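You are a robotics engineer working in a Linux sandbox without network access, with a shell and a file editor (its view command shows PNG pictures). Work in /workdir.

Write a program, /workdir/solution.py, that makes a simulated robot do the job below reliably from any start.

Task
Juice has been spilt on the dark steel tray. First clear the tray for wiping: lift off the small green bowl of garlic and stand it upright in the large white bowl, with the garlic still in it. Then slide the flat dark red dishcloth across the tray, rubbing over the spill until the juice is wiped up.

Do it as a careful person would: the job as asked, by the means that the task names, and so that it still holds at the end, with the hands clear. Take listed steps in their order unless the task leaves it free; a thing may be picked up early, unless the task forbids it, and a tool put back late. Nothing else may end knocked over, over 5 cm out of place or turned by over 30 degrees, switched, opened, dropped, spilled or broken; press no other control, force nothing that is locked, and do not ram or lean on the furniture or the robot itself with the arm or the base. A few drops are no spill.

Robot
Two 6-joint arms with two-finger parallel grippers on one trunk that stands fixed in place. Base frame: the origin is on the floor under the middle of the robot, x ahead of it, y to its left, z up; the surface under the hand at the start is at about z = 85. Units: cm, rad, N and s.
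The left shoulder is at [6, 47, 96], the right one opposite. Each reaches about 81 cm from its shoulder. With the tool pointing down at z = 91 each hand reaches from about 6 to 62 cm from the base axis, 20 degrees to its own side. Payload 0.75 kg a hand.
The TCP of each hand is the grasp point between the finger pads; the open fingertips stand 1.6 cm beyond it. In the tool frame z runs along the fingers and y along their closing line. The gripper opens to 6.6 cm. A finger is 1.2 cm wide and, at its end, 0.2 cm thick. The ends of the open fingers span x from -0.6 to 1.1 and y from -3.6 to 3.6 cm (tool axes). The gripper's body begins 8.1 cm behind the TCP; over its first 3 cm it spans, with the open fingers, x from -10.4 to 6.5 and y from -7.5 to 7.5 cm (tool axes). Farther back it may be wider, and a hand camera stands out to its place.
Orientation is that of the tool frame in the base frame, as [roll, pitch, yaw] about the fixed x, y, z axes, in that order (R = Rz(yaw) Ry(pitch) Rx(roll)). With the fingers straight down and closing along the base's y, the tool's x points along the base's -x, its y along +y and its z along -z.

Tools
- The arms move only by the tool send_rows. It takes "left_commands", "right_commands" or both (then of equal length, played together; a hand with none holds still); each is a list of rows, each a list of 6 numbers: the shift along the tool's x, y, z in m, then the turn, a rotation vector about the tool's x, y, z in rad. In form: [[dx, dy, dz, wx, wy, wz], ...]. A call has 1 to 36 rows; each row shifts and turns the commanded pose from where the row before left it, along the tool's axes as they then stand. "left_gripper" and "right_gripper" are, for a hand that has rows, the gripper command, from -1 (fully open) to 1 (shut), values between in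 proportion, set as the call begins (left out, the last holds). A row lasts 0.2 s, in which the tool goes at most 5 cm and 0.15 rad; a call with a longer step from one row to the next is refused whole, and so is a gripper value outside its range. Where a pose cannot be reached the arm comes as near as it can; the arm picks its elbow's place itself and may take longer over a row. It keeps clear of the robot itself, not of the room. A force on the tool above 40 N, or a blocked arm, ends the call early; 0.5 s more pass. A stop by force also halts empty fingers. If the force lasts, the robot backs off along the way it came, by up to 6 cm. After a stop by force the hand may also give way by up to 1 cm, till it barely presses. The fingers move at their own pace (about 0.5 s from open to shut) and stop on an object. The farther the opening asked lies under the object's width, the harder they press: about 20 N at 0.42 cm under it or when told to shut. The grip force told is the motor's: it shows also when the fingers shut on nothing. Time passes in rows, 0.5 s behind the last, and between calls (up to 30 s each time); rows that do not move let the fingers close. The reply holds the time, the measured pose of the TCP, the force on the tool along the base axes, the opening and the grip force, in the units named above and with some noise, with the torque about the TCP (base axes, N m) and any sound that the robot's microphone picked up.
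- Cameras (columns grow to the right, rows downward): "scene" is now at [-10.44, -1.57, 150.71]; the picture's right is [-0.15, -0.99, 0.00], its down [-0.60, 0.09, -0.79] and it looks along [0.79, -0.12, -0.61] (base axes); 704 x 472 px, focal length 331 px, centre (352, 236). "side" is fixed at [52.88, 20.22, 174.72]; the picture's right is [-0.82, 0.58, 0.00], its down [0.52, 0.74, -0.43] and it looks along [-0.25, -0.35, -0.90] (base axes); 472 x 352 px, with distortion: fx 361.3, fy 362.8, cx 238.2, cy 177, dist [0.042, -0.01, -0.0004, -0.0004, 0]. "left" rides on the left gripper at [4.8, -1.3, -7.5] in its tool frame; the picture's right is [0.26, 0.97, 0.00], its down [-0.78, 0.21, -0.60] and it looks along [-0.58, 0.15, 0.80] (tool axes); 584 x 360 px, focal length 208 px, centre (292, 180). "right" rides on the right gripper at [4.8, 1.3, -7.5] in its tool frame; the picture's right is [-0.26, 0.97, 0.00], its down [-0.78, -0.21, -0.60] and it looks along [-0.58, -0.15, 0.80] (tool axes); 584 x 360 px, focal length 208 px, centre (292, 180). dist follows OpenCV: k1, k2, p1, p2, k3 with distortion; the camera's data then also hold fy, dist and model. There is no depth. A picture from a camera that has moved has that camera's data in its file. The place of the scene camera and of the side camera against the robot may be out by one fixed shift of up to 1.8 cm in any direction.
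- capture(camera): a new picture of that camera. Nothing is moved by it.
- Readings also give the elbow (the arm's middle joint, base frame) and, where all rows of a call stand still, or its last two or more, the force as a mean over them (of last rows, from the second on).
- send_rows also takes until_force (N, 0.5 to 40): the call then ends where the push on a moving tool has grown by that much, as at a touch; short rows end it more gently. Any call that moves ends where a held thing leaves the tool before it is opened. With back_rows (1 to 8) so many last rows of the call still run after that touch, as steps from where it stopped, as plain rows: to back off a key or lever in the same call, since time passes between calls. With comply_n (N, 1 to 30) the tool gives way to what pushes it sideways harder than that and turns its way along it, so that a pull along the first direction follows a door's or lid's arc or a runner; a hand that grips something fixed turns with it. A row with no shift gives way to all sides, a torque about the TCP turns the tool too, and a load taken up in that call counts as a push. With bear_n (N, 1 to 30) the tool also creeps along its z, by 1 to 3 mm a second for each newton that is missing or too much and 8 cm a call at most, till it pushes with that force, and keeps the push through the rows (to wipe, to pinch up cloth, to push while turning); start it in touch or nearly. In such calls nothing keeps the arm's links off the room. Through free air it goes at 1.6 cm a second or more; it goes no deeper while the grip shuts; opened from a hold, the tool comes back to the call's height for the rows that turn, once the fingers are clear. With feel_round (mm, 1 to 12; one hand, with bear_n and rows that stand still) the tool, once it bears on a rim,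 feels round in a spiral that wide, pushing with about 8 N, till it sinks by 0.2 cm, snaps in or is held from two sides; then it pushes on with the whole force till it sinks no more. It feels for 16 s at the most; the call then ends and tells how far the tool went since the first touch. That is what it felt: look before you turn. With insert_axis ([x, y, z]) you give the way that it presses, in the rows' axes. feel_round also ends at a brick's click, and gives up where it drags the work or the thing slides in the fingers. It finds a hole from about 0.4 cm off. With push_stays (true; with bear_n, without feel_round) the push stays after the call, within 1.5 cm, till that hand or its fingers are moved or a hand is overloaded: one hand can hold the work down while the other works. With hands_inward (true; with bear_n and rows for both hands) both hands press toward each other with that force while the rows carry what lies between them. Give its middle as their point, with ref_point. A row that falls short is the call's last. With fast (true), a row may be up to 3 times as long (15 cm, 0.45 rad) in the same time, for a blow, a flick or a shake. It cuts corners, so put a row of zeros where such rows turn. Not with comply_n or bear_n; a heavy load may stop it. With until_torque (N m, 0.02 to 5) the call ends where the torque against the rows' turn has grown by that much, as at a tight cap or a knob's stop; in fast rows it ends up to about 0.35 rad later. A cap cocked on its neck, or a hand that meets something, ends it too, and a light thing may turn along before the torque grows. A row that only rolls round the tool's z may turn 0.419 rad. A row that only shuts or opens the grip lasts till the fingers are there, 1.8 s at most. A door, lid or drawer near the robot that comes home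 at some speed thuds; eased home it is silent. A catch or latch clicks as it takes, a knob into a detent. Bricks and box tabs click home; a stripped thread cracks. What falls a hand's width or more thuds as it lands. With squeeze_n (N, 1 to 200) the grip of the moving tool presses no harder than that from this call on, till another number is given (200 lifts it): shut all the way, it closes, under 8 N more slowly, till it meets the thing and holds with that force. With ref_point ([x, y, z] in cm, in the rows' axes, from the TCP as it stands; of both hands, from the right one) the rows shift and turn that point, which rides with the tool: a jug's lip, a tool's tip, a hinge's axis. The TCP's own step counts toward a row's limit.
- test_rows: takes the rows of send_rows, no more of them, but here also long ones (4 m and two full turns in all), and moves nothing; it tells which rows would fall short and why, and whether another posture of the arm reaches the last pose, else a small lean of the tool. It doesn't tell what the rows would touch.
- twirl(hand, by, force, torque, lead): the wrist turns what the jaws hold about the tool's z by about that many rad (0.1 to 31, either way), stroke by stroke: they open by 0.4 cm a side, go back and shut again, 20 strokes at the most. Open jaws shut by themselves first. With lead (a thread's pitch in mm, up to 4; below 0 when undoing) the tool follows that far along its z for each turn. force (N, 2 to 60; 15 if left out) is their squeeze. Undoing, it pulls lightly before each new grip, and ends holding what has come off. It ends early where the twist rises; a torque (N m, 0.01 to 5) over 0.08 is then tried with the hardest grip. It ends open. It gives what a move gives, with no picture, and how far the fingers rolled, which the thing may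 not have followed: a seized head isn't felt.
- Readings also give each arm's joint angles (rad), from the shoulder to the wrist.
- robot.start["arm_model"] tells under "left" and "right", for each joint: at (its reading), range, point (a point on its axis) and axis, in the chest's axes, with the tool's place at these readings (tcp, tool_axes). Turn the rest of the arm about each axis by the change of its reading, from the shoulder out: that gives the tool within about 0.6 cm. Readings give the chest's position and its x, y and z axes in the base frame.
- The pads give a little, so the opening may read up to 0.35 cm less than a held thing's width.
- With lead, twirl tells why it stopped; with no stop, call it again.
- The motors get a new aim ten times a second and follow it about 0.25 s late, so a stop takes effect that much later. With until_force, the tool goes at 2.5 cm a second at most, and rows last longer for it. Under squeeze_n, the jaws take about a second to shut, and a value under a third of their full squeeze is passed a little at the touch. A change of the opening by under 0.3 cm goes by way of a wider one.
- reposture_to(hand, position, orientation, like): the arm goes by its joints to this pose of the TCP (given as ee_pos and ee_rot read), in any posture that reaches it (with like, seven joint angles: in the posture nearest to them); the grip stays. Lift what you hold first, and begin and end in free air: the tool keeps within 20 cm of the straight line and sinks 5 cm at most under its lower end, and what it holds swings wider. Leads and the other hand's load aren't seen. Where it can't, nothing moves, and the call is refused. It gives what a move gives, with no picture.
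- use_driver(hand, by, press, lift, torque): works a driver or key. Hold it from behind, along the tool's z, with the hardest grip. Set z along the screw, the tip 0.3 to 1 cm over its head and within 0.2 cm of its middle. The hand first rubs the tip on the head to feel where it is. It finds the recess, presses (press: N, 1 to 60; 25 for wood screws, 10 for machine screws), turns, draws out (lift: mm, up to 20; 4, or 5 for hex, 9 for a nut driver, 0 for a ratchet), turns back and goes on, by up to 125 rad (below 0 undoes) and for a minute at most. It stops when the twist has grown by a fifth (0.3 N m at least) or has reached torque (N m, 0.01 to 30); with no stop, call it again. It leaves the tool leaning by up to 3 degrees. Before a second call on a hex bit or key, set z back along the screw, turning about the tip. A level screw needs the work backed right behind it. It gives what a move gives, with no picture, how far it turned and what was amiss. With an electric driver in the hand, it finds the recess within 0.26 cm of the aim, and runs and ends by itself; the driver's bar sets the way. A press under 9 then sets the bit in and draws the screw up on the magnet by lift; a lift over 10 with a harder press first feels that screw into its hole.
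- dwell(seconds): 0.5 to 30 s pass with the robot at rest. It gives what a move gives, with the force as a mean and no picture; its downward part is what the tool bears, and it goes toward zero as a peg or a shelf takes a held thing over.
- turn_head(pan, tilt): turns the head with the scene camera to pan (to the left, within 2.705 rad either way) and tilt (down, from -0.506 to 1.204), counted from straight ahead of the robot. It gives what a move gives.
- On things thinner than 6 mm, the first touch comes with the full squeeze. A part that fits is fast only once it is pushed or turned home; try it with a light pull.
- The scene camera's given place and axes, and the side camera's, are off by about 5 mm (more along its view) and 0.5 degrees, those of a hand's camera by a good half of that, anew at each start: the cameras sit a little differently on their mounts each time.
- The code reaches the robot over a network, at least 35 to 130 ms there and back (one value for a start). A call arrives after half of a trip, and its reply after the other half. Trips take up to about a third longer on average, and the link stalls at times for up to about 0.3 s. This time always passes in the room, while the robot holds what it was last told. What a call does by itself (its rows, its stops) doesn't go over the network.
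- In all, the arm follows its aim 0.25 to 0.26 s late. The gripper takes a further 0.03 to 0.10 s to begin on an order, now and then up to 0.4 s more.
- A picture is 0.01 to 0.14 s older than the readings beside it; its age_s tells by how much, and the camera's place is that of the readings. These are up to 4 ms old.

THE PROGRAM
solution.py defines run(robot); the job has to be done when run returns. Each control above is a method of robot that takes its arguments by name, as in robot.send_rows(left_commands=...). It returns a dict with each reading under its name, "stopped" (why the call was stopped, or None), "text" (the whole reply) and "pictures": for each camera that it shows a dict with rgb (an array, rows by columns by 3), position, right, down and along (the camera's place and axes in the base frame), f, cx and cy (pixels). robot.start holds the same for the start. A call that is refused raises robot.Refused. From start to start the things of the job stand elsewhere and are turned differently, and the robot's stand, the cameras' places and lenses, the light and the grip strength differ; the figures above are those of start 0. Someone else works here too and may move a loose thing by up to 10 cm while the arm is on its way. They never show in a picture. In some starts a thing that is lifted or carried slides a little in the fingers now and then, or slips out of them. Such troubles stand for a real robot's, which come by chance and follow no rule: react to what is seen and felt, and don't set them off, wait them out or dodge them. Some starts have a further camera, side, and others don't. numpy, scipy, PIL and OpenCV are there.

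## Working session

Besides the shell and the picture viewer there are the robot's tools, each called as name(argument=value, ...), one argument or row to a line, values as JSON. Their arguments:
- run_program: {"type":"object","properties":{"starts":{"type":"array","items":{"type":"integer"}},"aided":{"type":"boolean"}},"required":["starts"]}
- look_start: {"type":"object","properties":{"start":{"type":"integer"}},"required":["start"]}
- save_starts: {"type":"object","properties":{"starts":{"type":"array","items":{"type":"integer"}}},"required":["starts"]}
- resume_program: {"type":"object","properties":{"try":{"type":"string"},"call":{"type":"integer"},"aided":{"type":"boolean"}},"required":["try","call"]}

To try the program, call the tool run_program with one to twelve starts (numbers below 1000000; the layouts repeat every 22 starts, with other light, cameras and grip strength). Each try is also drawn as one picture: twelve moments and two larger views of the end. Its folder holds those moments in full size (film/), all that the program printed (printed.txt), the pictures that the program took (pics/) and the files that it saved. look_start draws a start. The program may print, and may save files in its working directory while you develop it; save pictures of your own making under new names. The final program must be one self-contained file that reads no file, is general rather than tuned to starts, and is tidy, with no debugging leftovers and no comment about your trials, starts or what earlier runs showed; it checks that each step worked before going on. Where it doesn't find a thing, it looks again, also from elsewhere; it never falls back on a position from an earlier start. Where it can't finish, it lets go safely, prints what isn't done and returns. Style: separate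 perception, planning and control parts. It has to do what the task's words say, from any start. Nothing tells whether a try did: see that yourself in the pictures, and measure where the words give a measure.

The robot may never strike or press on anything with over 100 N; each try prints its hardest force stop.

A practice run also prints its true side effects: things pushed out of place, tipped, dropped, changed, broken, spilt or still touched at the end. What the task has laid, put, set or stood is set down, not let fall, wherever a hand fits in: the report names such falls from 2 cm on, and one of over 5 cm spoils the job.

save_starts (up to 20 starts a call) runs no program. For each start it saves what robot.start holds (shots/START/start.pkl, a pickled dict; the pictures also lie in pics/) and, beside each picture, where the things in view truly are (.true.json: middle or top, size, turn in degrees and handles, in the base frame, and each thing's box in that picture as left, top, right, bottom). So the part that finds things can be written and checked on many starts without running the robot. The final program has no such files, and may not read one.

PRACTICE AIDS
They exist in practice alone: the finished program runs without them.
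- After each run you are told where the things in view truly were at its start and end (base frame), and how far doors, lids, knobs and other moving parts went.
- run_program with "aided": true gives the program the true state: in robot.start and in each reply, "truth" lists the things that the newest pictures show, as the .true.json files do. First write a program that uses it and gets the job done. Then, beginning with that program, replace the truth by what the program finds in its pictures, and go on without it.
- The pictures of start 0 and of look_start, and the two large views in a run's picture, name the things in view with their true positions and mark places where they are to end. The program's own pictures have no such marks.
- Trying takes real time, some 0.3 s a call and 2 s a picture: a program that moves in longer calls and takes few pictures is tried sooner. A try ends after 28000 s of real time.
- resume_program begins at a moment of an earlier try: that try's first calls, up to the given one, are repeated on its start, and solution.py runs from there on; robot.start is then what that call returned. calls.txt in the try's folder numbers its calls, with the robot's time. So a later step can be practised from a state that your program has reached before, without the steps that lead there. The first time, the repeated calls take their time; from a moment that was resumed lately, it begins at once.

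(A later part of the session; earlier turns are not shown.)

View /workdir/viz/a.png

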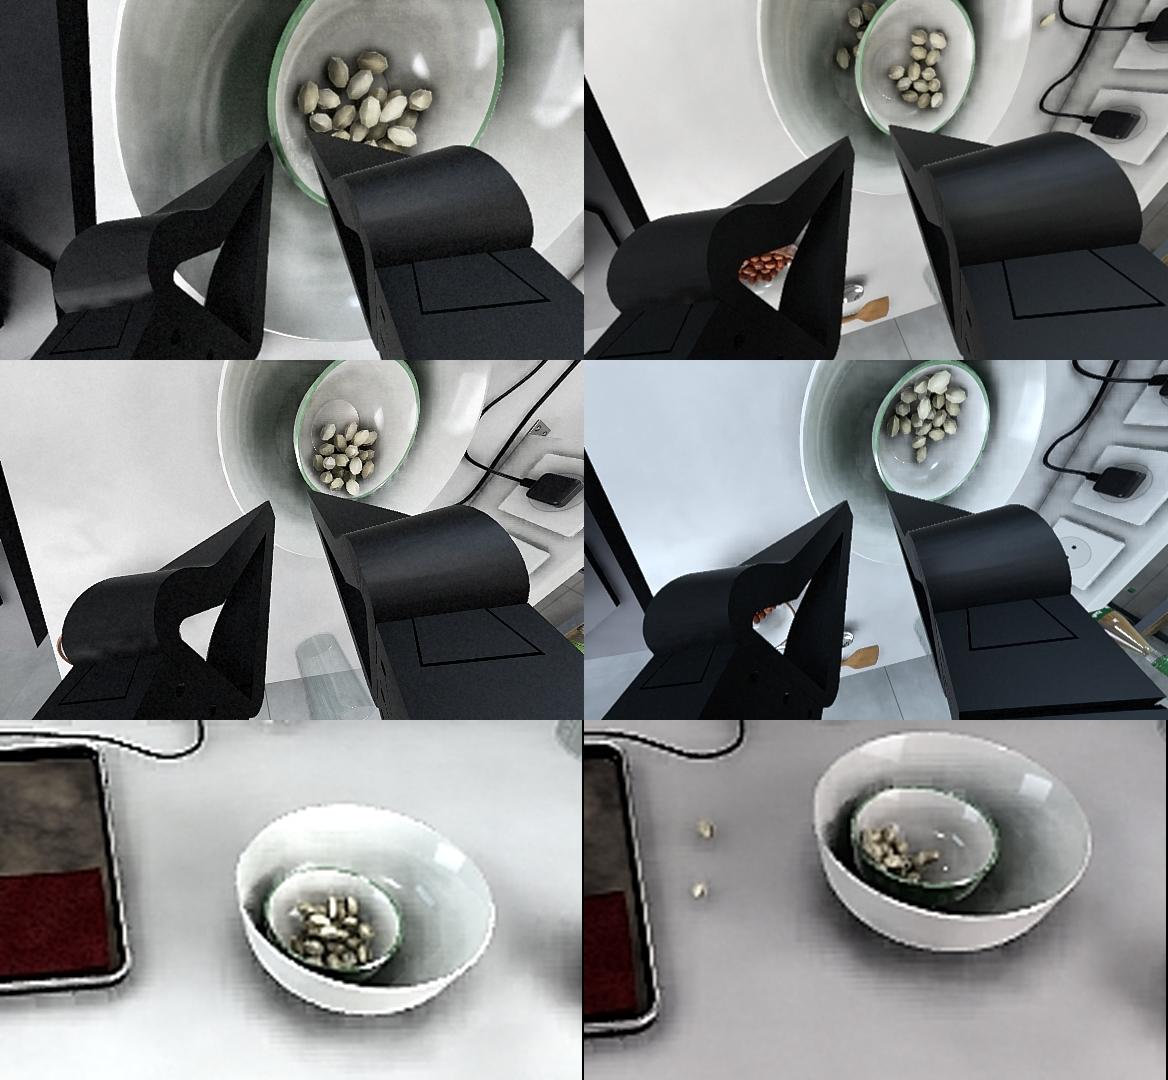

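```bash
cd /workdir; ls dev runs | head -100; cat dev/a_perception.py
```

```text
dev:
__pycache__
a_perception.py
b_planning.py
build.sh
c_control.py
drop.json
ends.py
film.py
lib.py
mont.py
old1
pics.py
prog.py
spy.py
summ.py
t1.py
t2.py
t3.py
t4.py
t5.py
u.py

runs:
003_start4
004_start4
005_start1
005_start4
005_start9
006_start6
007_start6
008_start4
008_start8
009_start8
010_start8
011_start8
012_start0
012_start1
012_start10
012_start11
012_start2
012_start3
012_start5
012_start7
013_start11
014_start11
014_start12
014_start13
014_start14
014_start15
014_start16
015_start0
015_start1
015_start10
015_start12
015_start2
015_start4
015_start5
015_start6
015_start7
015_start9
016_start2
017_start0
017_start1
017_start12
017_start5
017_start6
017_start7
"""Clear the garlic bowl off the tray into the white bowl, then wipe up the juice.

Lengths are in cm and angles in rad, in the robot's base frame unless noted.
"""
from dataclasses import dataclass

import cv2
import numpy as np
from scipy.optimize import least_squares
from scipy.spatial.transform import Rotation

UP = np.array([0.0, 0.0, 1.0])

# Measures of the counter and of the things on it.
COUNTER_Z = 85.0
WORK_AREA = (14.0, 80.0, -62.0, 48.0)       # x from, x to, y from, y to
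BOWL_AREA = (16.0, 70.0, -62.0, 20.0)       # where the right arm could set a bowl down
TRAY_HALF = np.array([16.25, 19.25])
TRAY_FLOOR_Z = COUNTER_Z + 0.4
TRAY_RIM_Z = COUNTER_Z + 1.6
CLOTH_SIDE = 12.5
CLOTH_TOP_Z = TRAY_FLOOR_Z + 0.9
GREEN_RADIUS = 5.45                         # inner edge of the rim
GREEN_HEIGHT = 5.3
GREEN_RIM_Z = TRAY_FLOOR_Z + GREEN_HEIGHT
WHITE_RADIUS = 10.3
WHITE_PROFILE = ((8.6, WHITE_RADIUS), (6.5, 9.95), (4.5, 9.2), (3.5, 8.6), (2.5, 7.8), (1.0, 5.9))
WHITE_RIM_Z = COUNTER_Z + 8.6
WHITE_FLOOR_Z = COUNTER_Z + 0.7
JUICE_CELL = 0.25
LEANING = 0.17                              # a smaller tilt of the green bowl counts as upright
TIPPED = 0.9


def unit(vector):
    return vector / np.linalg.norm(vector)


def at_height(point, z):
    return np.array([point[0], point[1], z], float)


def angle_between(a, b):
    return float(np.arccos(np.clip(unit(a) @ unit(b), -1.0, 1.0)))


def gap_2d(a, b):
    return float(np.linalg.norm(np.asarray(a)[:2] - np.asarray(b)[:2]))


def turn_3d(rotation_vector):
    return Rotation.from_rotvec(rotation_vector).as_matrix()


def turn_2d(angle):
    return np.array([[np.cos(angle), -np.sin(angle)], [np.sin(angle), np.cos(angle)]])


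# --------------------------------------------------------------------------
# Perception
# --------------------------------------------------------------------------

@dataclass
class Rim:
    """A bowl's rim: a circle in space."""
    centre: np.ndarray
    normal: np.ndarray
    support: float = 0.0        # share of the circle that the picture confirms

    def spokes(self, count):
        """Unit vectors all round, in the rim's plane."""
        first = unit(np.cross(self.normal, np.eye(3)[np.argmin(np.abs(self.normal))]))
        angles = np.linspace(0.0, 2 * np.pi, count, endpoint=False)[:, None]
        return np.cos(angles) * first + np.sin(angles) * np.cross(self.normal, first)

    @property
    def tilt(self):
        return angle_between(self.normal, UP)

    @property
    def foot(self):
        """The middle of the green bowl's underside."""
        return self.centre - GREEN_HEIGHT * self.normal


@dataclass
class Rectangle:
    centre: np.ndarray
    half: np.ndarray
    yaw: float

    def to_local(self, points):
        return (np.asarray(points)[..., :2] - self.centre) @ turn_2d(self.yaw)

    def to_base(self, points):
        return np.asarray(points) @ turn_2d(self.yaw).T + self.centre

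    def contains(self, points, margin=0.0):
        return np.all(np.abs(self.to_local(points)) <= self.half - margin, axis=-1)

    def grid(self):
        steps = [np.linspace(-half, half, 31) for half in self.half]
        return self.to_base(np.stack(np.meshgrid(*steps), axis=-1).reshape(-1, 2))


class View:
    """A picture with its camera, scaled so that the counter is neutral and near 1."""

    def __init__(self, picture, shift=(0.0, 0.0, 0.0)):
        self.origin = np.asarray(picture["position"], float) + shift
        self.axes = np.column_stack([picture[key] for key in ("right", "down", "along")])
        self.focal = float(picture["f"])
        self.middle = np.array([picture["cx"], picture["cy"]], float) - 0.5
        rgb = np.asarray(picture["rgb"], np.float32)
        low, high = rgb.min(axis=2), rgb.max(axis=2)
        pale = (low >= np.percentile(low, 85)) & (low > 0.6 * high)
        white = np.median(rgb[pale], axis=0) if pale.sum() > 100 else np.full(3, 200.0)
        self.rgb = (rgb / np.maximum(white, 60.0)).astype(np.float32)

    def turn_about(self, pivot, rotation):
        self.origin = pivot + rotation @ (self.origin - pivot)
        self.axes = rotation @ self.axes

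    def project(self, points):
        local = (points - self.origin) @ self.axes
        return self.middle + self.focal * local[..., :2] / np.maximum(local[..., 2:], 1e-2)

    def colours(self, points):
        """The colour seen toward each of a grid of points; black outside the picture."""
        pixels = np.clip(self.project(points), -9.0, 9999.0).astype(np.float32)
        return cv2.remap(self.rgb, pixels[..., 0], pixels[..., 1], cv2.INTER_LINEAR)

    def from_above(self, z, area, step):
        """The picture laid on a level plane: each cell's place and colour."""
        xs, ys = np.arange(area[0], area[1], step), np.arange(area[2], area[3], step)
        places = np.stack(np.meshgrid(xs, ys, [z], indexing="ij"), axis=-1)[:, :, 0]
        return places, self.colours(places)


def area_around(point, reach):
    return point[0] - reach, point[0] + reach, point[1] - reach, point[1] + reach


def greenness(rgb):
    red, green, blue = np.moveaxis(rgb, -1, 0)
    return (green - np.maximum(red, blue)) / (green + 0.15)


def blobs(mask, least):
    """The connected parts of a mask with at least so many cells, largest first."""
    count, labels, stats, _ = cv2.connectedComponentsWithStats(mask.astype(np.uint8))
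    order = sorted(range(1, count), key=lambda i: -stats[i, cv2.CC_STAT_AREA])
    return [labels == i for i in order if stats[i, cv2.CC_STAT_AREA] >= least]


def green_edge_rays(view, rim, spokes=120):
    """Sight lines to where the bowl's white inside first turns green, going outward."""
    radii = np.arange(1.0, 1.9 * GREEN_RADIUS, 0.04)
    points = rim.centre + rim.spokes(spokes)[:, None] * radii[:, None]
    colours = view.colours(points)
    green, light = greenness(colours), colours[..., 1]
    rays = []
    for spoke in range(spokes):
        hits = np.flatnonzero(green[spoke] > 0.07)
        if len(hits) == 0 or hits[0] < 15 or light[spoke, hits[0] - 15:hits[0]].max() < 0.25:
            continue
        first = hits[0]
        half = 0.5 * green[spoke, first:first + 10].max()
        edge = first - 5 + np.argmax(green[spoke, first - 5:first + 10] >= half)
        rays.append(unit(points[spoke, edge] - view.origin))
    return np.array(rays).reshape(-1, 3), spokes


def fit_green_rim(view, guess, height_doubt, tilt_doubt):
    """Fit the green bowl's rim near a guess, held to its height and tilt by their doubts."""
    across, along = guess.spokes(4)[:2]

    def rim_of(x):
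        return Rim(guess.centre + x[0] * across + x[1] * along + x[2] * guess.normal,
                   unit(guess.normal + x[3] * across + x[4] * along))

    def misses(x, rays):
        rim = rim_of(x)
        depth = (rim.centre - view.origin) @ rim.normal / (rays @ rim.normal)
        return np.linalg.norm(view.origin + depth[:, None] * rays - rim.centre, axis=1) - GREEN_RADIUS

    def cost(x, rays, scale):
        miss = misses(x, rays) / scale
        robust = np.sign(miss) * np.sqrt(np.log1p(miss ** 2))
        return np.concatenate([robust, [x[2] / height_doubt], x[3:] / tilt_doubt])

    x = np.zeros(5)
    for scale in (1.5, 0.6, 0.3, 0.25):
        rays, spokes = green_edge_rays(view, rim_of(x))
        if len(rays) < 0.2 * spokes:
            return None
        x = least_squares(cost, x, args=(rays, scale), max_nfev=40).x
    rim = rim_of(x)
    rim.support = np.sum(np.abs(misses(x, rays)) < 0.35) / spokes
    return rim if rim.support >= 0.2 else None


def fit_resting_rim(view, guess, height_doubt, tilt_doubt):
    """Fit the rim of a bowl that may lean on something; the tilt's doubt is for one that does not."""
    rim = fit_green_rim(view, guess, height_doubt, 0.3)
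    if rim is None or rim.tilt > LEANING:
        return rim
    return fit_green_rim(view, Rim(rim.centre, UP), height_doubt, tilt_doubt)


def find_green_bowl(view):
    """Search the whole work area for a green patch that borders a white inside."""
    step = 0.25
    places, colours = view.from_above(GREEN_RIM_Z, WORK_AREA, step)
    found = []
    for blob in blobs(greenness(colours) > 0.1, 3.0 / step ** 2)[:6]:
        patch = places[blob].mean(axis=0)
        away = unit(at_height(patch - view.origin, 0.0))
        for offset in (5.5, 2.5):
            rim = fit_resting_rim(view, Rim(patch + offset * away, UP), 0.01, 0.001)
            if rim is not None and rim.tilt < TIPPED:
                inside = view.colours(rim.centre + 0.7 * GREEN_RADIUS * rim.spokes(24)[None])
                if np.median(inside.min(axis=-1)) > 0.2:
                    found.append(rim)
    return max(found, key=lambda rim: rim.support - 0.1 * rim.tilt, default=None)


def shows_garlic(view, rim):
    """Whether a close view finds cream-coloured cloves over much of the bowl's white floor."""
    points = rim.foot + 1.2 * rim.normal + rim.spokes(36)[:, None] * np.linspace(0.5, 3.0, 8)[:, None]
    red, _, blue = np.moveaxis(view.colours(points), -1, 0)
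    log("garlic", float(np.mean((red > 0.15) & (red > 1.12 * blue))))
    return np.mean((red > 0.15) & (red > 1.12 * blue)) > 0.2


def find_white_bowl(view, area=BOWL_AREA, least=0.25):
    """Search the area for pale edges that follow the white bowl's rim and outline."""
    step, border = 0.2, 18.0
    wide = np.add(area, (-border, border, -border, border))
    places, colours = view.from_above(WHITE_RIM_Z, wide, step)
    pale = ((colours.min(axis=2) > 0.27) & (greenness(colours) < 0.06)).astype(np.float32)
    grey = blur(colours.mean(axis=2), 0.8)
    slope = (cv2.Sobel(grey, cv2.CV_32F, 0, 1) + 1j * cv2.Sobel(grey, cv2.CV_32F, 1, 0)) / 8
    slope -= blur(slope, 2.0)                   # soft shadows are no edges
    edges = cv2.erode(pale, np.ones((5, 5))) * slope ** 2 / (np.abs(slope) ** 2 + 0.005 ** 2)
    edges = blur(edges, 1.2) - 0.5 * blur(edges, 6.0)
    paleness = cv2.blur(pale, (60, 60))

    # Places in the plane are complex numbers here, and edge directions doubled angles.
    outward = np.exp(2j * np.pi * np.arange(60) / 60)
    camera = complex(*view.origin[:2])

    def look_up(image, points):
        rows = np.clip(np.rint((points.real - wide[0]) / step).astype(int), 0, image.shape[0] - 1)
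        columns = np.clip(np.rint((points.imag - wide[2]) / step).astype(int), 0, image.shape[1] - 1)
        return image[rows, columns]

    def best_in(box, spacing):
        centres = (np.arange(box[0], box[1], spacing)[:, None]
                   + 1j * np.arange(box[2], box[3], spacing)).reshape(-1, 1)
        centres = centres[look_up(paleness, centres[:, 0]) > 0.25]
        if len(centres) == 0:
            return 0.0, (0.0, 0.0, 0.0)
        rim = outline = None
        for height, radius in WHITE_PROFILE:
            scale = (view.origin[2] - WHITE_RIM_Z) / (view.origin[2] - COUNTER_Z - height)
            ring = camera + scale * (centres + radius * outward - camera)
            if rim is None:
                rim = outline = ring
            outline = np.where(((ring - outline) / outward).real > 0, ring, outline)
        agreement = (look_up(edges, rim) + look_up(edges, outline)) / outward ** 2
        scores = agreement.real.mean(axis=1) / 2
        centre = centres[np.argmax(scores), 0]
        return float(scores.max()), (centre.real, centre.imag, WHITE_RIM_Z)

    _, coarse = best_in(area, 0.5)
    score, centre = best_in(area_around(coarse, 0.8), 0.1)
    return Rim(np.array(centre), UP, score) if score >= least else None


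def blur(image, sigma):
    if np.iscomplexobj(image):
        return blur(image.real, sigma) + 1j * blur(image.imag, sigma)
    return cv2.GaussianBlur(np.ascontiguousarray(image, np.float32), (0, 0), sigma)


def correlate(image, kernel):
    return cv2.filter2D(image.astype(np.float32), -1, kernel.astype(np.float32),
                        borderType=cv2.BORDER_CONSTANT)


def find_tray(view):
    """Match a dark rectangle of the tray's size that has a bright edge and pale counter round it."""
    step = 0.3
    places, colours = view.from_above(TRAY_RIM_Z, WORK_AREA, step)
    light = np.clip(colours.min(axis=2) / 0.7, 0.0, 1.0)
    lines = cv2.morphologyEx(light, cv2.MORPH_TOPHAT, np.ones((7, 7)))
    span = np.arange(-95, 96) * step
    offsets = np.stack(np.meshgrid(span, span, indexing="ij"), axis=-1)

    def match(yaw):
        depth = np.min(TRAY_HALF - np.abs(offsets @ turn_2d(yaw)), axis=-1)
        inner, outer = (depth > 0.8) & (depth < 3.0), (depth < 0.5) & (depth > -1.8)
        edge = np.abs(depth - 0.2) < 0.35
        score = correlate(light, outer / outer.sum() - inner / inner.sum())
        score += correlate(lines, edge / edge.sum())
        peak = np.unravel_index(np.argmax(score), score.shape)
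        return score[peak], yaw, peak

    coarse = max(match(yaw) for yaw in np.radians(np.arange(-90, 90, 3)))
    score, yaw, peak = max(match(coarse[1] + turn) for turn in np.radians(np.arange(-2, 3)))
    return Rectangle(places[peak][:2], TRAY_HALF, yaw) if score > 0.3 else None


def cloth_mask(colours):
    red, green, blue = np.moveaxis(colours, -1, 0)
    return (red > 0.07) & (red > 2.2 * np.maximum(green, blue) + 0.01)


def find_cloth(view, area=WORK_AREA):
    """The rectangle round the largest dark red patch, if that is a good part of the cloth."""
    step = 0.2
    places, colours = view.from_above(CLOTH_TOP_Z, area, step)
    mask = cloth_mask(blur(colours, 1.0)).astype(np.uint8)
    patches = blobs(cv2.morphologyEx(mask, cv2.MORPH_OPEN, np.ones((5, 5))), 0.4 * (CLOTH_SIDE / step) ** 2)
    if not patches:
        return None
    centre, size, degrees = cv2.minAreaRect(places[patches[0]][:, :2].astype(np.float32))
    if degrees > 45:
        size, degrees = size[::-1], degrees - 90
    return Rectangle(np.array(centre), np.array(size) / 2, np.radians(degrees))


def shows_cloth_at(view, point):
    _, colours = view.from_above(CLOTH_TOP_Z, area_around(point, 2.5), 0.25)
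    log("cloth share", float(cloth_mask(blur(colours, 1.0)).mean()))
    return cloth_mask(blur(colours, 1.0)).mean() > 0.25


def find_juice(view, tray):
    """Places (x, y), one per cell of JUICE_CELL, where the tray's floor shows juice."""
    places, colours = view.from_above(TRAY_FLOOR_Z, area_around(tray.centre, 26.0), JUICE_CELL)
    colours = blur(colours, 1.0)
    red, green, blue = np.moveaxis(colours, -1, 0)
    near_cloth = cv2.dilate(cloth_mask(colours).astype(np.uint8), np.ones((7, 7))) > 0
    orange = (red - 1.45 * blue > 0.07) & (green > 1.1 * blue)
    patches = blobs(orange & ~near_cloth & tray.contains(places, 1.0), 4)
    return np.concatenate([places[patch][:, :2] for patch in patches] + [np.empty((0, 2))])
```

```bash
cd /workdir; cat dev/b_planning.py
```

```text
# --------------------------------------------------------------------------
# Planning
# --------------------------------------------------------------------------

WALL_SLOPE = np.radians(19.0)       # the green bowl's wall, from the vertical
BITE = 1.1                          # how far past the rim the TCP goes
FINGERTIP = 1.6                     # how far the fingertips stand beyond the TCP
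LEAST_ELBOW_BEND = 0.7              # a straighter arm reads its own friction as a large force
MOST_LEAN = np.radians(54.0)
HEADINGS = np.radians(np.arange(-60, 161, 20))      # what the wrist's roll allows
EASY_STRAIN = 0.4                   # a more strained pinch is better left to the other arm
IMPOSSIBLE_STRAIN = 3.0
NEAR_WHITE = WHITE_RADIUS + GREEN_RADIUS + 3.0      # nearer middles leave no room for the fingers
CLEAR_Z = COUNTER_Z + 21.0
PARK_Z = COUNTER_Z + 28.0


@dataclass
class Pose:
    position: np.ndarray
    axes: np.ndarray

    @property
    def lean(self):
        return angle_between(self.axes[:, 2], -UP)

    def shifted(self, shift):
        return Pose(self.position + shift, self.axes)

    def turned(self, rotation_vector):
        return Pose(self.position, turn_3d(rotation_vector) @ self.axes)

    def backed(self, distance):
        return self.shifted(-distance * self.axes[:, 2])

    def to_tool(self, rim):
        return Rim((rim.centre - self.position) @ self.axes, rim.normal @ self.axes, rim.support)

    def to_base(self, rim):
        return Rim(self.position + self.axes @ rim.centre, self.axes @ rim.normal, rim.support)


class Reach:
    """What one arm's links allow. The tool leans away from the shoulder to reach farther."""

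    def __init__(self, start, side):
        model = start["arm_model"][side]
        shoulder, elbow, wrist = (np.array(model["point"][joint]) for joint in (1, 3, 5))
        self.shoulder = shoulder + start["chest position"]
        self.hand = np.linalg.norm(np.array(model["tcp"]) - wrist)
        stretched = np.linalg.norm(elbow - shoulder) + np.linalg.norm(wrist - elbow)
        self.span = stretched * np.cos(LEAST_ELBOW_BEND / 2)

    def outward(self, point):
        return unit(at_height(point[:2] - self.shoulder[:2], 0.0))

    def distance(self, point):
        return gap_2d(point, self.shoulder)

    def farthest(self, z, lean):
        rise = z + self.hand * np.cos(lean) - self.shoulder[2]
        return np.sqrt(self.span ** 2 - rise ** 2) + self.hand * np.sin(lean)

    def overreach(self, pose):
        return np.linalg.norm(pose.backed(self.hand).position - self.shoulder) - self.span

    def leaned(self, pose):
        """The pose, leaning outward by as much more as it takes to be reached."""
        step = turn_3d(0.01 * np.cross(self.outward(pose.position), UP))
        while self.overreach(pose) > 0.0 and pose.lean < MOST_LEAN:
            pose = Pose(pose.position, step @ pose.axes)
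        return pose

    def lean_for(self, point, least):
        """The smallest lean from the given one on that reaches the point; MOST_LEAN if none does."""
        for lean in np.arange(least, MOST_LEAN, 0.01):
            if self.farthest(point[2], lean) >= self.distance(point):
                return lean
        return MOST_LEAN


def leaning_axes(outward, lean, closing):
    """Tool axes that lean outward, with the fingers closing 'along' that way or 'across' it."""
    z = np.sin(lean) * outward - np.cos(lean) * UP
    y = np.cos(lean) * outward + np.sin(lean) * UP if closing == "along" else np.cross(UP, outward)
    return np.column_stack([np.cross(y, z), y, z])


def way_to_park(reach, pose):
    """Up clear of the counter, then in near the shoulder, out of the head camera's view of the work."""
    place = at_height(reach.shoulder + (15.0, -7.0 * np.sign(reach.shoulder[1]), 0.0), PARK_Z)
    park = Pose(place, leaning_axes(reach.outward(place), 0.0, "along")).turned(np.mean(HEADINGS) * UP)
    rise = CLEAR_Z - pose.position[2]
    if rise <= 0.0:
        return [park]
    drawn_in = np.clip(reach.distance(pose.position) - reach.farthest(CLEAR_Z, 0.1), 0.0, 0.7 * rise)
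    return [pose.shifted(rise * UP - drawn_in * reach.outward(pose.position)), park]


def hand_outline(opening):
    """Points on the outside of the fingers, of their rail and of the cameras, in the tool frame."""
    points = [(x, y, -7.2) for x in (-3.0, 3.0) for y in np.linspace(-7.5, 7.5, 9)]
    points += [(x, y, -7.6) for x in np.linspace(-10.4, 6.5, 10) for y in (-2.0, 2.0)]
    for z in np.linspace(-6.5, FINGERTIP, 10):
        width, thickness = (np.interp(z, (-4.5, FINGERTIP), ends) for ends in ((2.8, 0.7), (2.6, 0.2)))
        points += [(x * width, y * (opening / 2 + thickness), z) for x in (-1, 0, 1) for y in (-1, 1)]
    return np.array(points)


def clearance(points, white, inside):
    """How far points keep from the floor and from their side of the white bowl's wall."""
    heights, radii = np.array(WHITE_PROFILE[::-1]).T
    beyond = (np.linalg.norm(points[:, :2] - white.centre[:2], axis=1)
              - np.interp(points[:, 2] - COUNTER_Z, heights, radii))
    from_wall = np.maximum(-beyond - 0.4 if inside else beyond, points[:, 2] - WHITE_RIM_Z)
    return min(from_wall.min(), points[:, 2].min() - TRAY_FLOOR_Z)


def opening_for_wall(play, misfit):
    """The opening that leaves so much play round a wall that stands askew between the fingers."""
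    return 0.4 + play + 3.0 * abs(misfit)


@dataclass
class Pinch:
    """A way to take the green bowl by its rim, with one finger inside and one outside."""
    reach: Reach
    heading: float          # round the rim, from the side nearest the shoulder
    raised: float           # the fingers follow the wall (0) or point straight down (1)
    play: float

    def on_wall(self, rim):
        """The pose in which the fingers would lie flat on the wall."""
        way = turn_3d(self.heading * UP) @ self.reach.outward(rim.centre)
        inward = unit(way - (way @ rim.normal) * rim.normal)
        z = np.sin(WALL_SLOPE) * inward - np.cos(WALL_SLOPE) * rim.normal
        y = np.cos(WALL_SLOPE) * inward + np.sin(WALL_SLOPE) * rim.normal
        return Pose(rim.centre - (GREEN_RADIUS + 0.15) * inward + BITE * z,
                    np.column_stack([np.cross(y, z), y, z]))

    def pose(self, rim):
        wall = self.on_wall(rim)
        rising = self.raised * wall.lean * unit(np.cross(wall.axes[:, 2], -UP) + 1e-9)
        z = self.reach.leaned(wall.turned(rising)).axes[:, 2]
        x = unit(np.cross(wall.axes[:, 1], z))
        return Pose(wall.position, np.column_stack([x, np.cross(z, x), z]))

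    def skew(self, rim):
        """The fingers' swing along the wall, and their misfit across it, which shutting takes out."""
        return np.arcsin(self.pose(rim).axes[:, 2] @ self.on_wall(rim).axes[:, :2])

    def opening(self, rim):
        return opening_for_wall(self.play, self.skew(rim)[1])

    def held_rim(self, rim):
        """Where the rim lies in the tool frame once the fingers are shut."""
        wall = self.on_wall(rim)
        return wall.turned(self.skew(rim)[0] * wall.axes[:, 1]).to_tool(rim)

    def strain(self, rim, white):
        """How awkward the pinch is: by the tilt it causes, by lack of room, by dipping into the garlic."""
        pose, (swing, misfit) = self.pose(rim), np.abs(self.skew(rim))
        points = hand_outline(opening_for_wall(self.play, misfit)) @ pose.axes.T
        room = min(clearance(points + pose.backed(back).position, white, is_inside(rim, white))
                   for back in (0.0, 2.0, 4.0))
        tilting = max(0.0, pose.to_base(self.held_rim(rim)).tilt - rim.tilt)
        dip = max(0.0, rim.centre[2] - BITE - pose.position[2])
        impossible = pose.lean >= MOST_LEAN or misfit > 0.62 or swing > 0.42 or room < -1.0
        return (0.5 * (misfit + tilting) + 0.6 * swing + 0.3 * max(0.0, 1.5 - room) + 0.1 * dip
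                + 0.1 * abs(self.heading) + 0.03 * self.raised + 0.08 * (2.6 - self.play)
                + IMPOSSIBLE_STRAIN * impossible)


def best_pinch(reach, rim, white):
    """The least strained pinch for one arm, and its strain."""
    pinches = [Pinch(reach, heading, raised, play) for heading in HEADINGS
               for raised in (0.0, 0.5, 1.0) for play in (2.6, 1.5)]
    strains = [pinch.strain(rim, white) for pinch in pinches]
    return pinches[np.argmin(strains)], min(strains)


def is_well_held(held, as_pinched):
    """Whether the fingertips still reach well down the wall, and the bowl has not swung round."""
    rim_at_fingers = held.centre @ held.normal / held.normal[2]
    log("overlap", float(FINGERTIP - rim_at_fingers), "swing", angle_between(held.normal, as_pinched.normal))
    return FINGERTIP - rim_at_fingers > 1.4 and angle_between(held.normal, as_pinched.normal) < 0.4


def freeing_pose(reach, pose, rim, white):
    """Up off the floor and away from the white bowl's wall; drawn in if the arm is at full stretch."""
    gap = gap_2d(rim.centre, white.centre)
    aside = -min(gap, 2.0) if is_inside(rim, white) else np.clip(NEAR_WHITE - 1.0 - gap, 0.0, 2.5)
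    freed = pose.shifted(5.0 * UP + aside * at_height(rim.centre - white.centre, 0.0) / max(gap, 0.1))
    return freed.shifted(-np.clip(reach.overreach(freed), 0.0, 1.5) * reach.outward(freed.position))


def holding_pose(reach, held, place, foot_z):
    """The pose that holds the bowl over a place with its foot at foot_z, as level as it can be."""
    outward = reach.outward(place)
    level_lean = np.clip(np.arctan2(held.normal[1], -held.normal[2]) - 0.04, 0.0, WALL_SLOPE + 0.05)
    sideways = turn_3d(np.clip(np.arcsin(held.normal[0]), -0.3, 0.3) * outward)
    for lean in np.arange(level_lean, MOST_LEAN, 0.01):
        axes = sideways @ leaning_axes(outward, lean, "along")
        pose = Pose(at_height(place, foot_z) - axes @ held.foot, axes)
        if reach.distance(pose.position) <= reach.farthest(pose.position[2], lean):
            break
    return pose


def turning_way(reach, held, start, end, steps=6):
    """Poses in which the hand turns about the bowl while the bowl goes straight, briskly at first."""
    turn = Rotation.from_matrix(end.axes @ start.axes.T).as_rotvec()
    first, last = start.to_base(held).foot, end.to_base(held).foot
    way = []
    for share in np.arange(1, steps) / steps:
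        axes = start.turned(share * turn).axes
        way.append(reach.leaned(Pose(first + np.sqrt(share) * (last - first) - axes @ held.foot, axes)))
    return [*way, end]


def level_carry_place(reach, place, foot_z):
    """The place, drawn toward the shoulder as far as is needed to hold the bowl level there."""
    limit = reach.farthest(foot_z + GREEN_HEIGHT, WALL_SLOPE) + GREEN_RADIUS - 1.0
    return at_height(place, foot_z) - max(0.0, reach.distance(place) - limit) * reach.outward(place)


def place_beside(reach, white, bowl, foot_z):
    """Where the bowl, coming from its place, must have risen above the white bowl's rim."""
    gap = min(gap_2d(bowl, white.centre), NEAR_WHITE)
    return level_carry_place(reach, white.centre + gap * unit(at_height(bowl - white.centre, 0.0)), foot_z)


def place_inside(reach, white):
    """A little beyond the white bowl's middle, which leaves the outer finger room at its rim."""
    return white.centre + 0.9 * reach.outward(white.centre)


def is_inside(green, white):
    return gap_2d(green.centre, white.centre) < WHITE_RADIUS - 3.0


def relay_place(reaches, tray, cloth, juice):
    """The free place on the tray that the farther of the two arms reaches best."""
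    places = Rectangle(tray.centre, tray.half - GREEN_RADIUS - 1.0, tray.yaw).grid()
    free = [place for place in places if not cloth.contains(place, -GREEN_RADIUS)
            and np.all(np.linalg.norm(juice - place, axis=1) > GREEN_RADIUS + 1.0)]
    return min(free, key=lambda place: max(reach.distance(place) for reach in reaches), default=None)


def cloth_room(tray, cloth):
    """Where the cloth's middle may go without the cloth riding up the tray's edge."""
    turn = np.abs(turn_2d(cloth.yaw - tray.yaw))
    return Rectangle(tray.centre, tray.half - turn @ np.full(2, CLOTH_SIDE / 2) - 2.0, tray.yaw)


def rubbing_strokes(room, wet, margin=2.5, lane_width=1.8):
    """Places for the cloth's middle: lanes to and fro over what is wet, lengthwise, then crosswise."""
    spots = room.to_local(wet)
    low = np.clip(spots.min(axis=0) - margin, -room.half, room.half)
    high = np.clip(spots.max(axis=0) + margin, -room.half, room.half)
    strokes = []
    for across in (0, 1):
        along = 1 - across
        count = int(np.ceil((high[across] - low[across]) / lane_width)) + 1
        ends = [low[along], high[along]]
        lanes = np.linspace(low[across], high[across], count)
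        for lane in lanes[::-1] if across else lanes:
            strokes += [(end, lane) if across else (lane, end) for end in ends]
            ends.reverse()
    return room.to_base(np.array(strokes))


def cloth_rest(room, home, wet):
    """The place nearest the cloth's own where it leaves all that was wet in plain view."""
    places = room.grid()
    gaps = np.abs(room.to_local(places)[:, None] - room.to_local(wet)).max(axis=2).min(axis=1)
    covered = np.maximum(0.0, CLOTH_SIDE / 2 + 3.0 - gaps)
    return places[np.argmin(np.linalg.norm(places - home, axis=1) + 10.0 * covered)]


def pressing_pose(reach, middle, lean):
    """Both fingertips level on the cloth, to either side of its middle."""
    axes = leaning_axes(reach.outward(middle), lean, "across")
    return Pose(at_height(middle, CLOTH_TOP_Z) - FINGERTIP * axes[:, 2], axes)


def rows_through(poses, pace, turn_pace=0.11):
    """Rows for send_rows that lead in straight lines from the first pose through the others."""
    rows = []
    for first, second in zip(poses, poses[1:]):
        shift = second.position - first.position
        turn = Rotation.from_matrix(first.axes.T @ second.axes).as_rotvec()
        count = int(np.ceil(max(np.linalg.norm(shift) / pace, np.linalg.norm(turn) / turn_pace, 1.0)))
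        for index in range(count):
            axes = first.axes @ turn_3d(turn * index / count)
            rows.append([float(value) for value in (*(shift @ axes / count / 100), *(turn / count))])
    return rows
```

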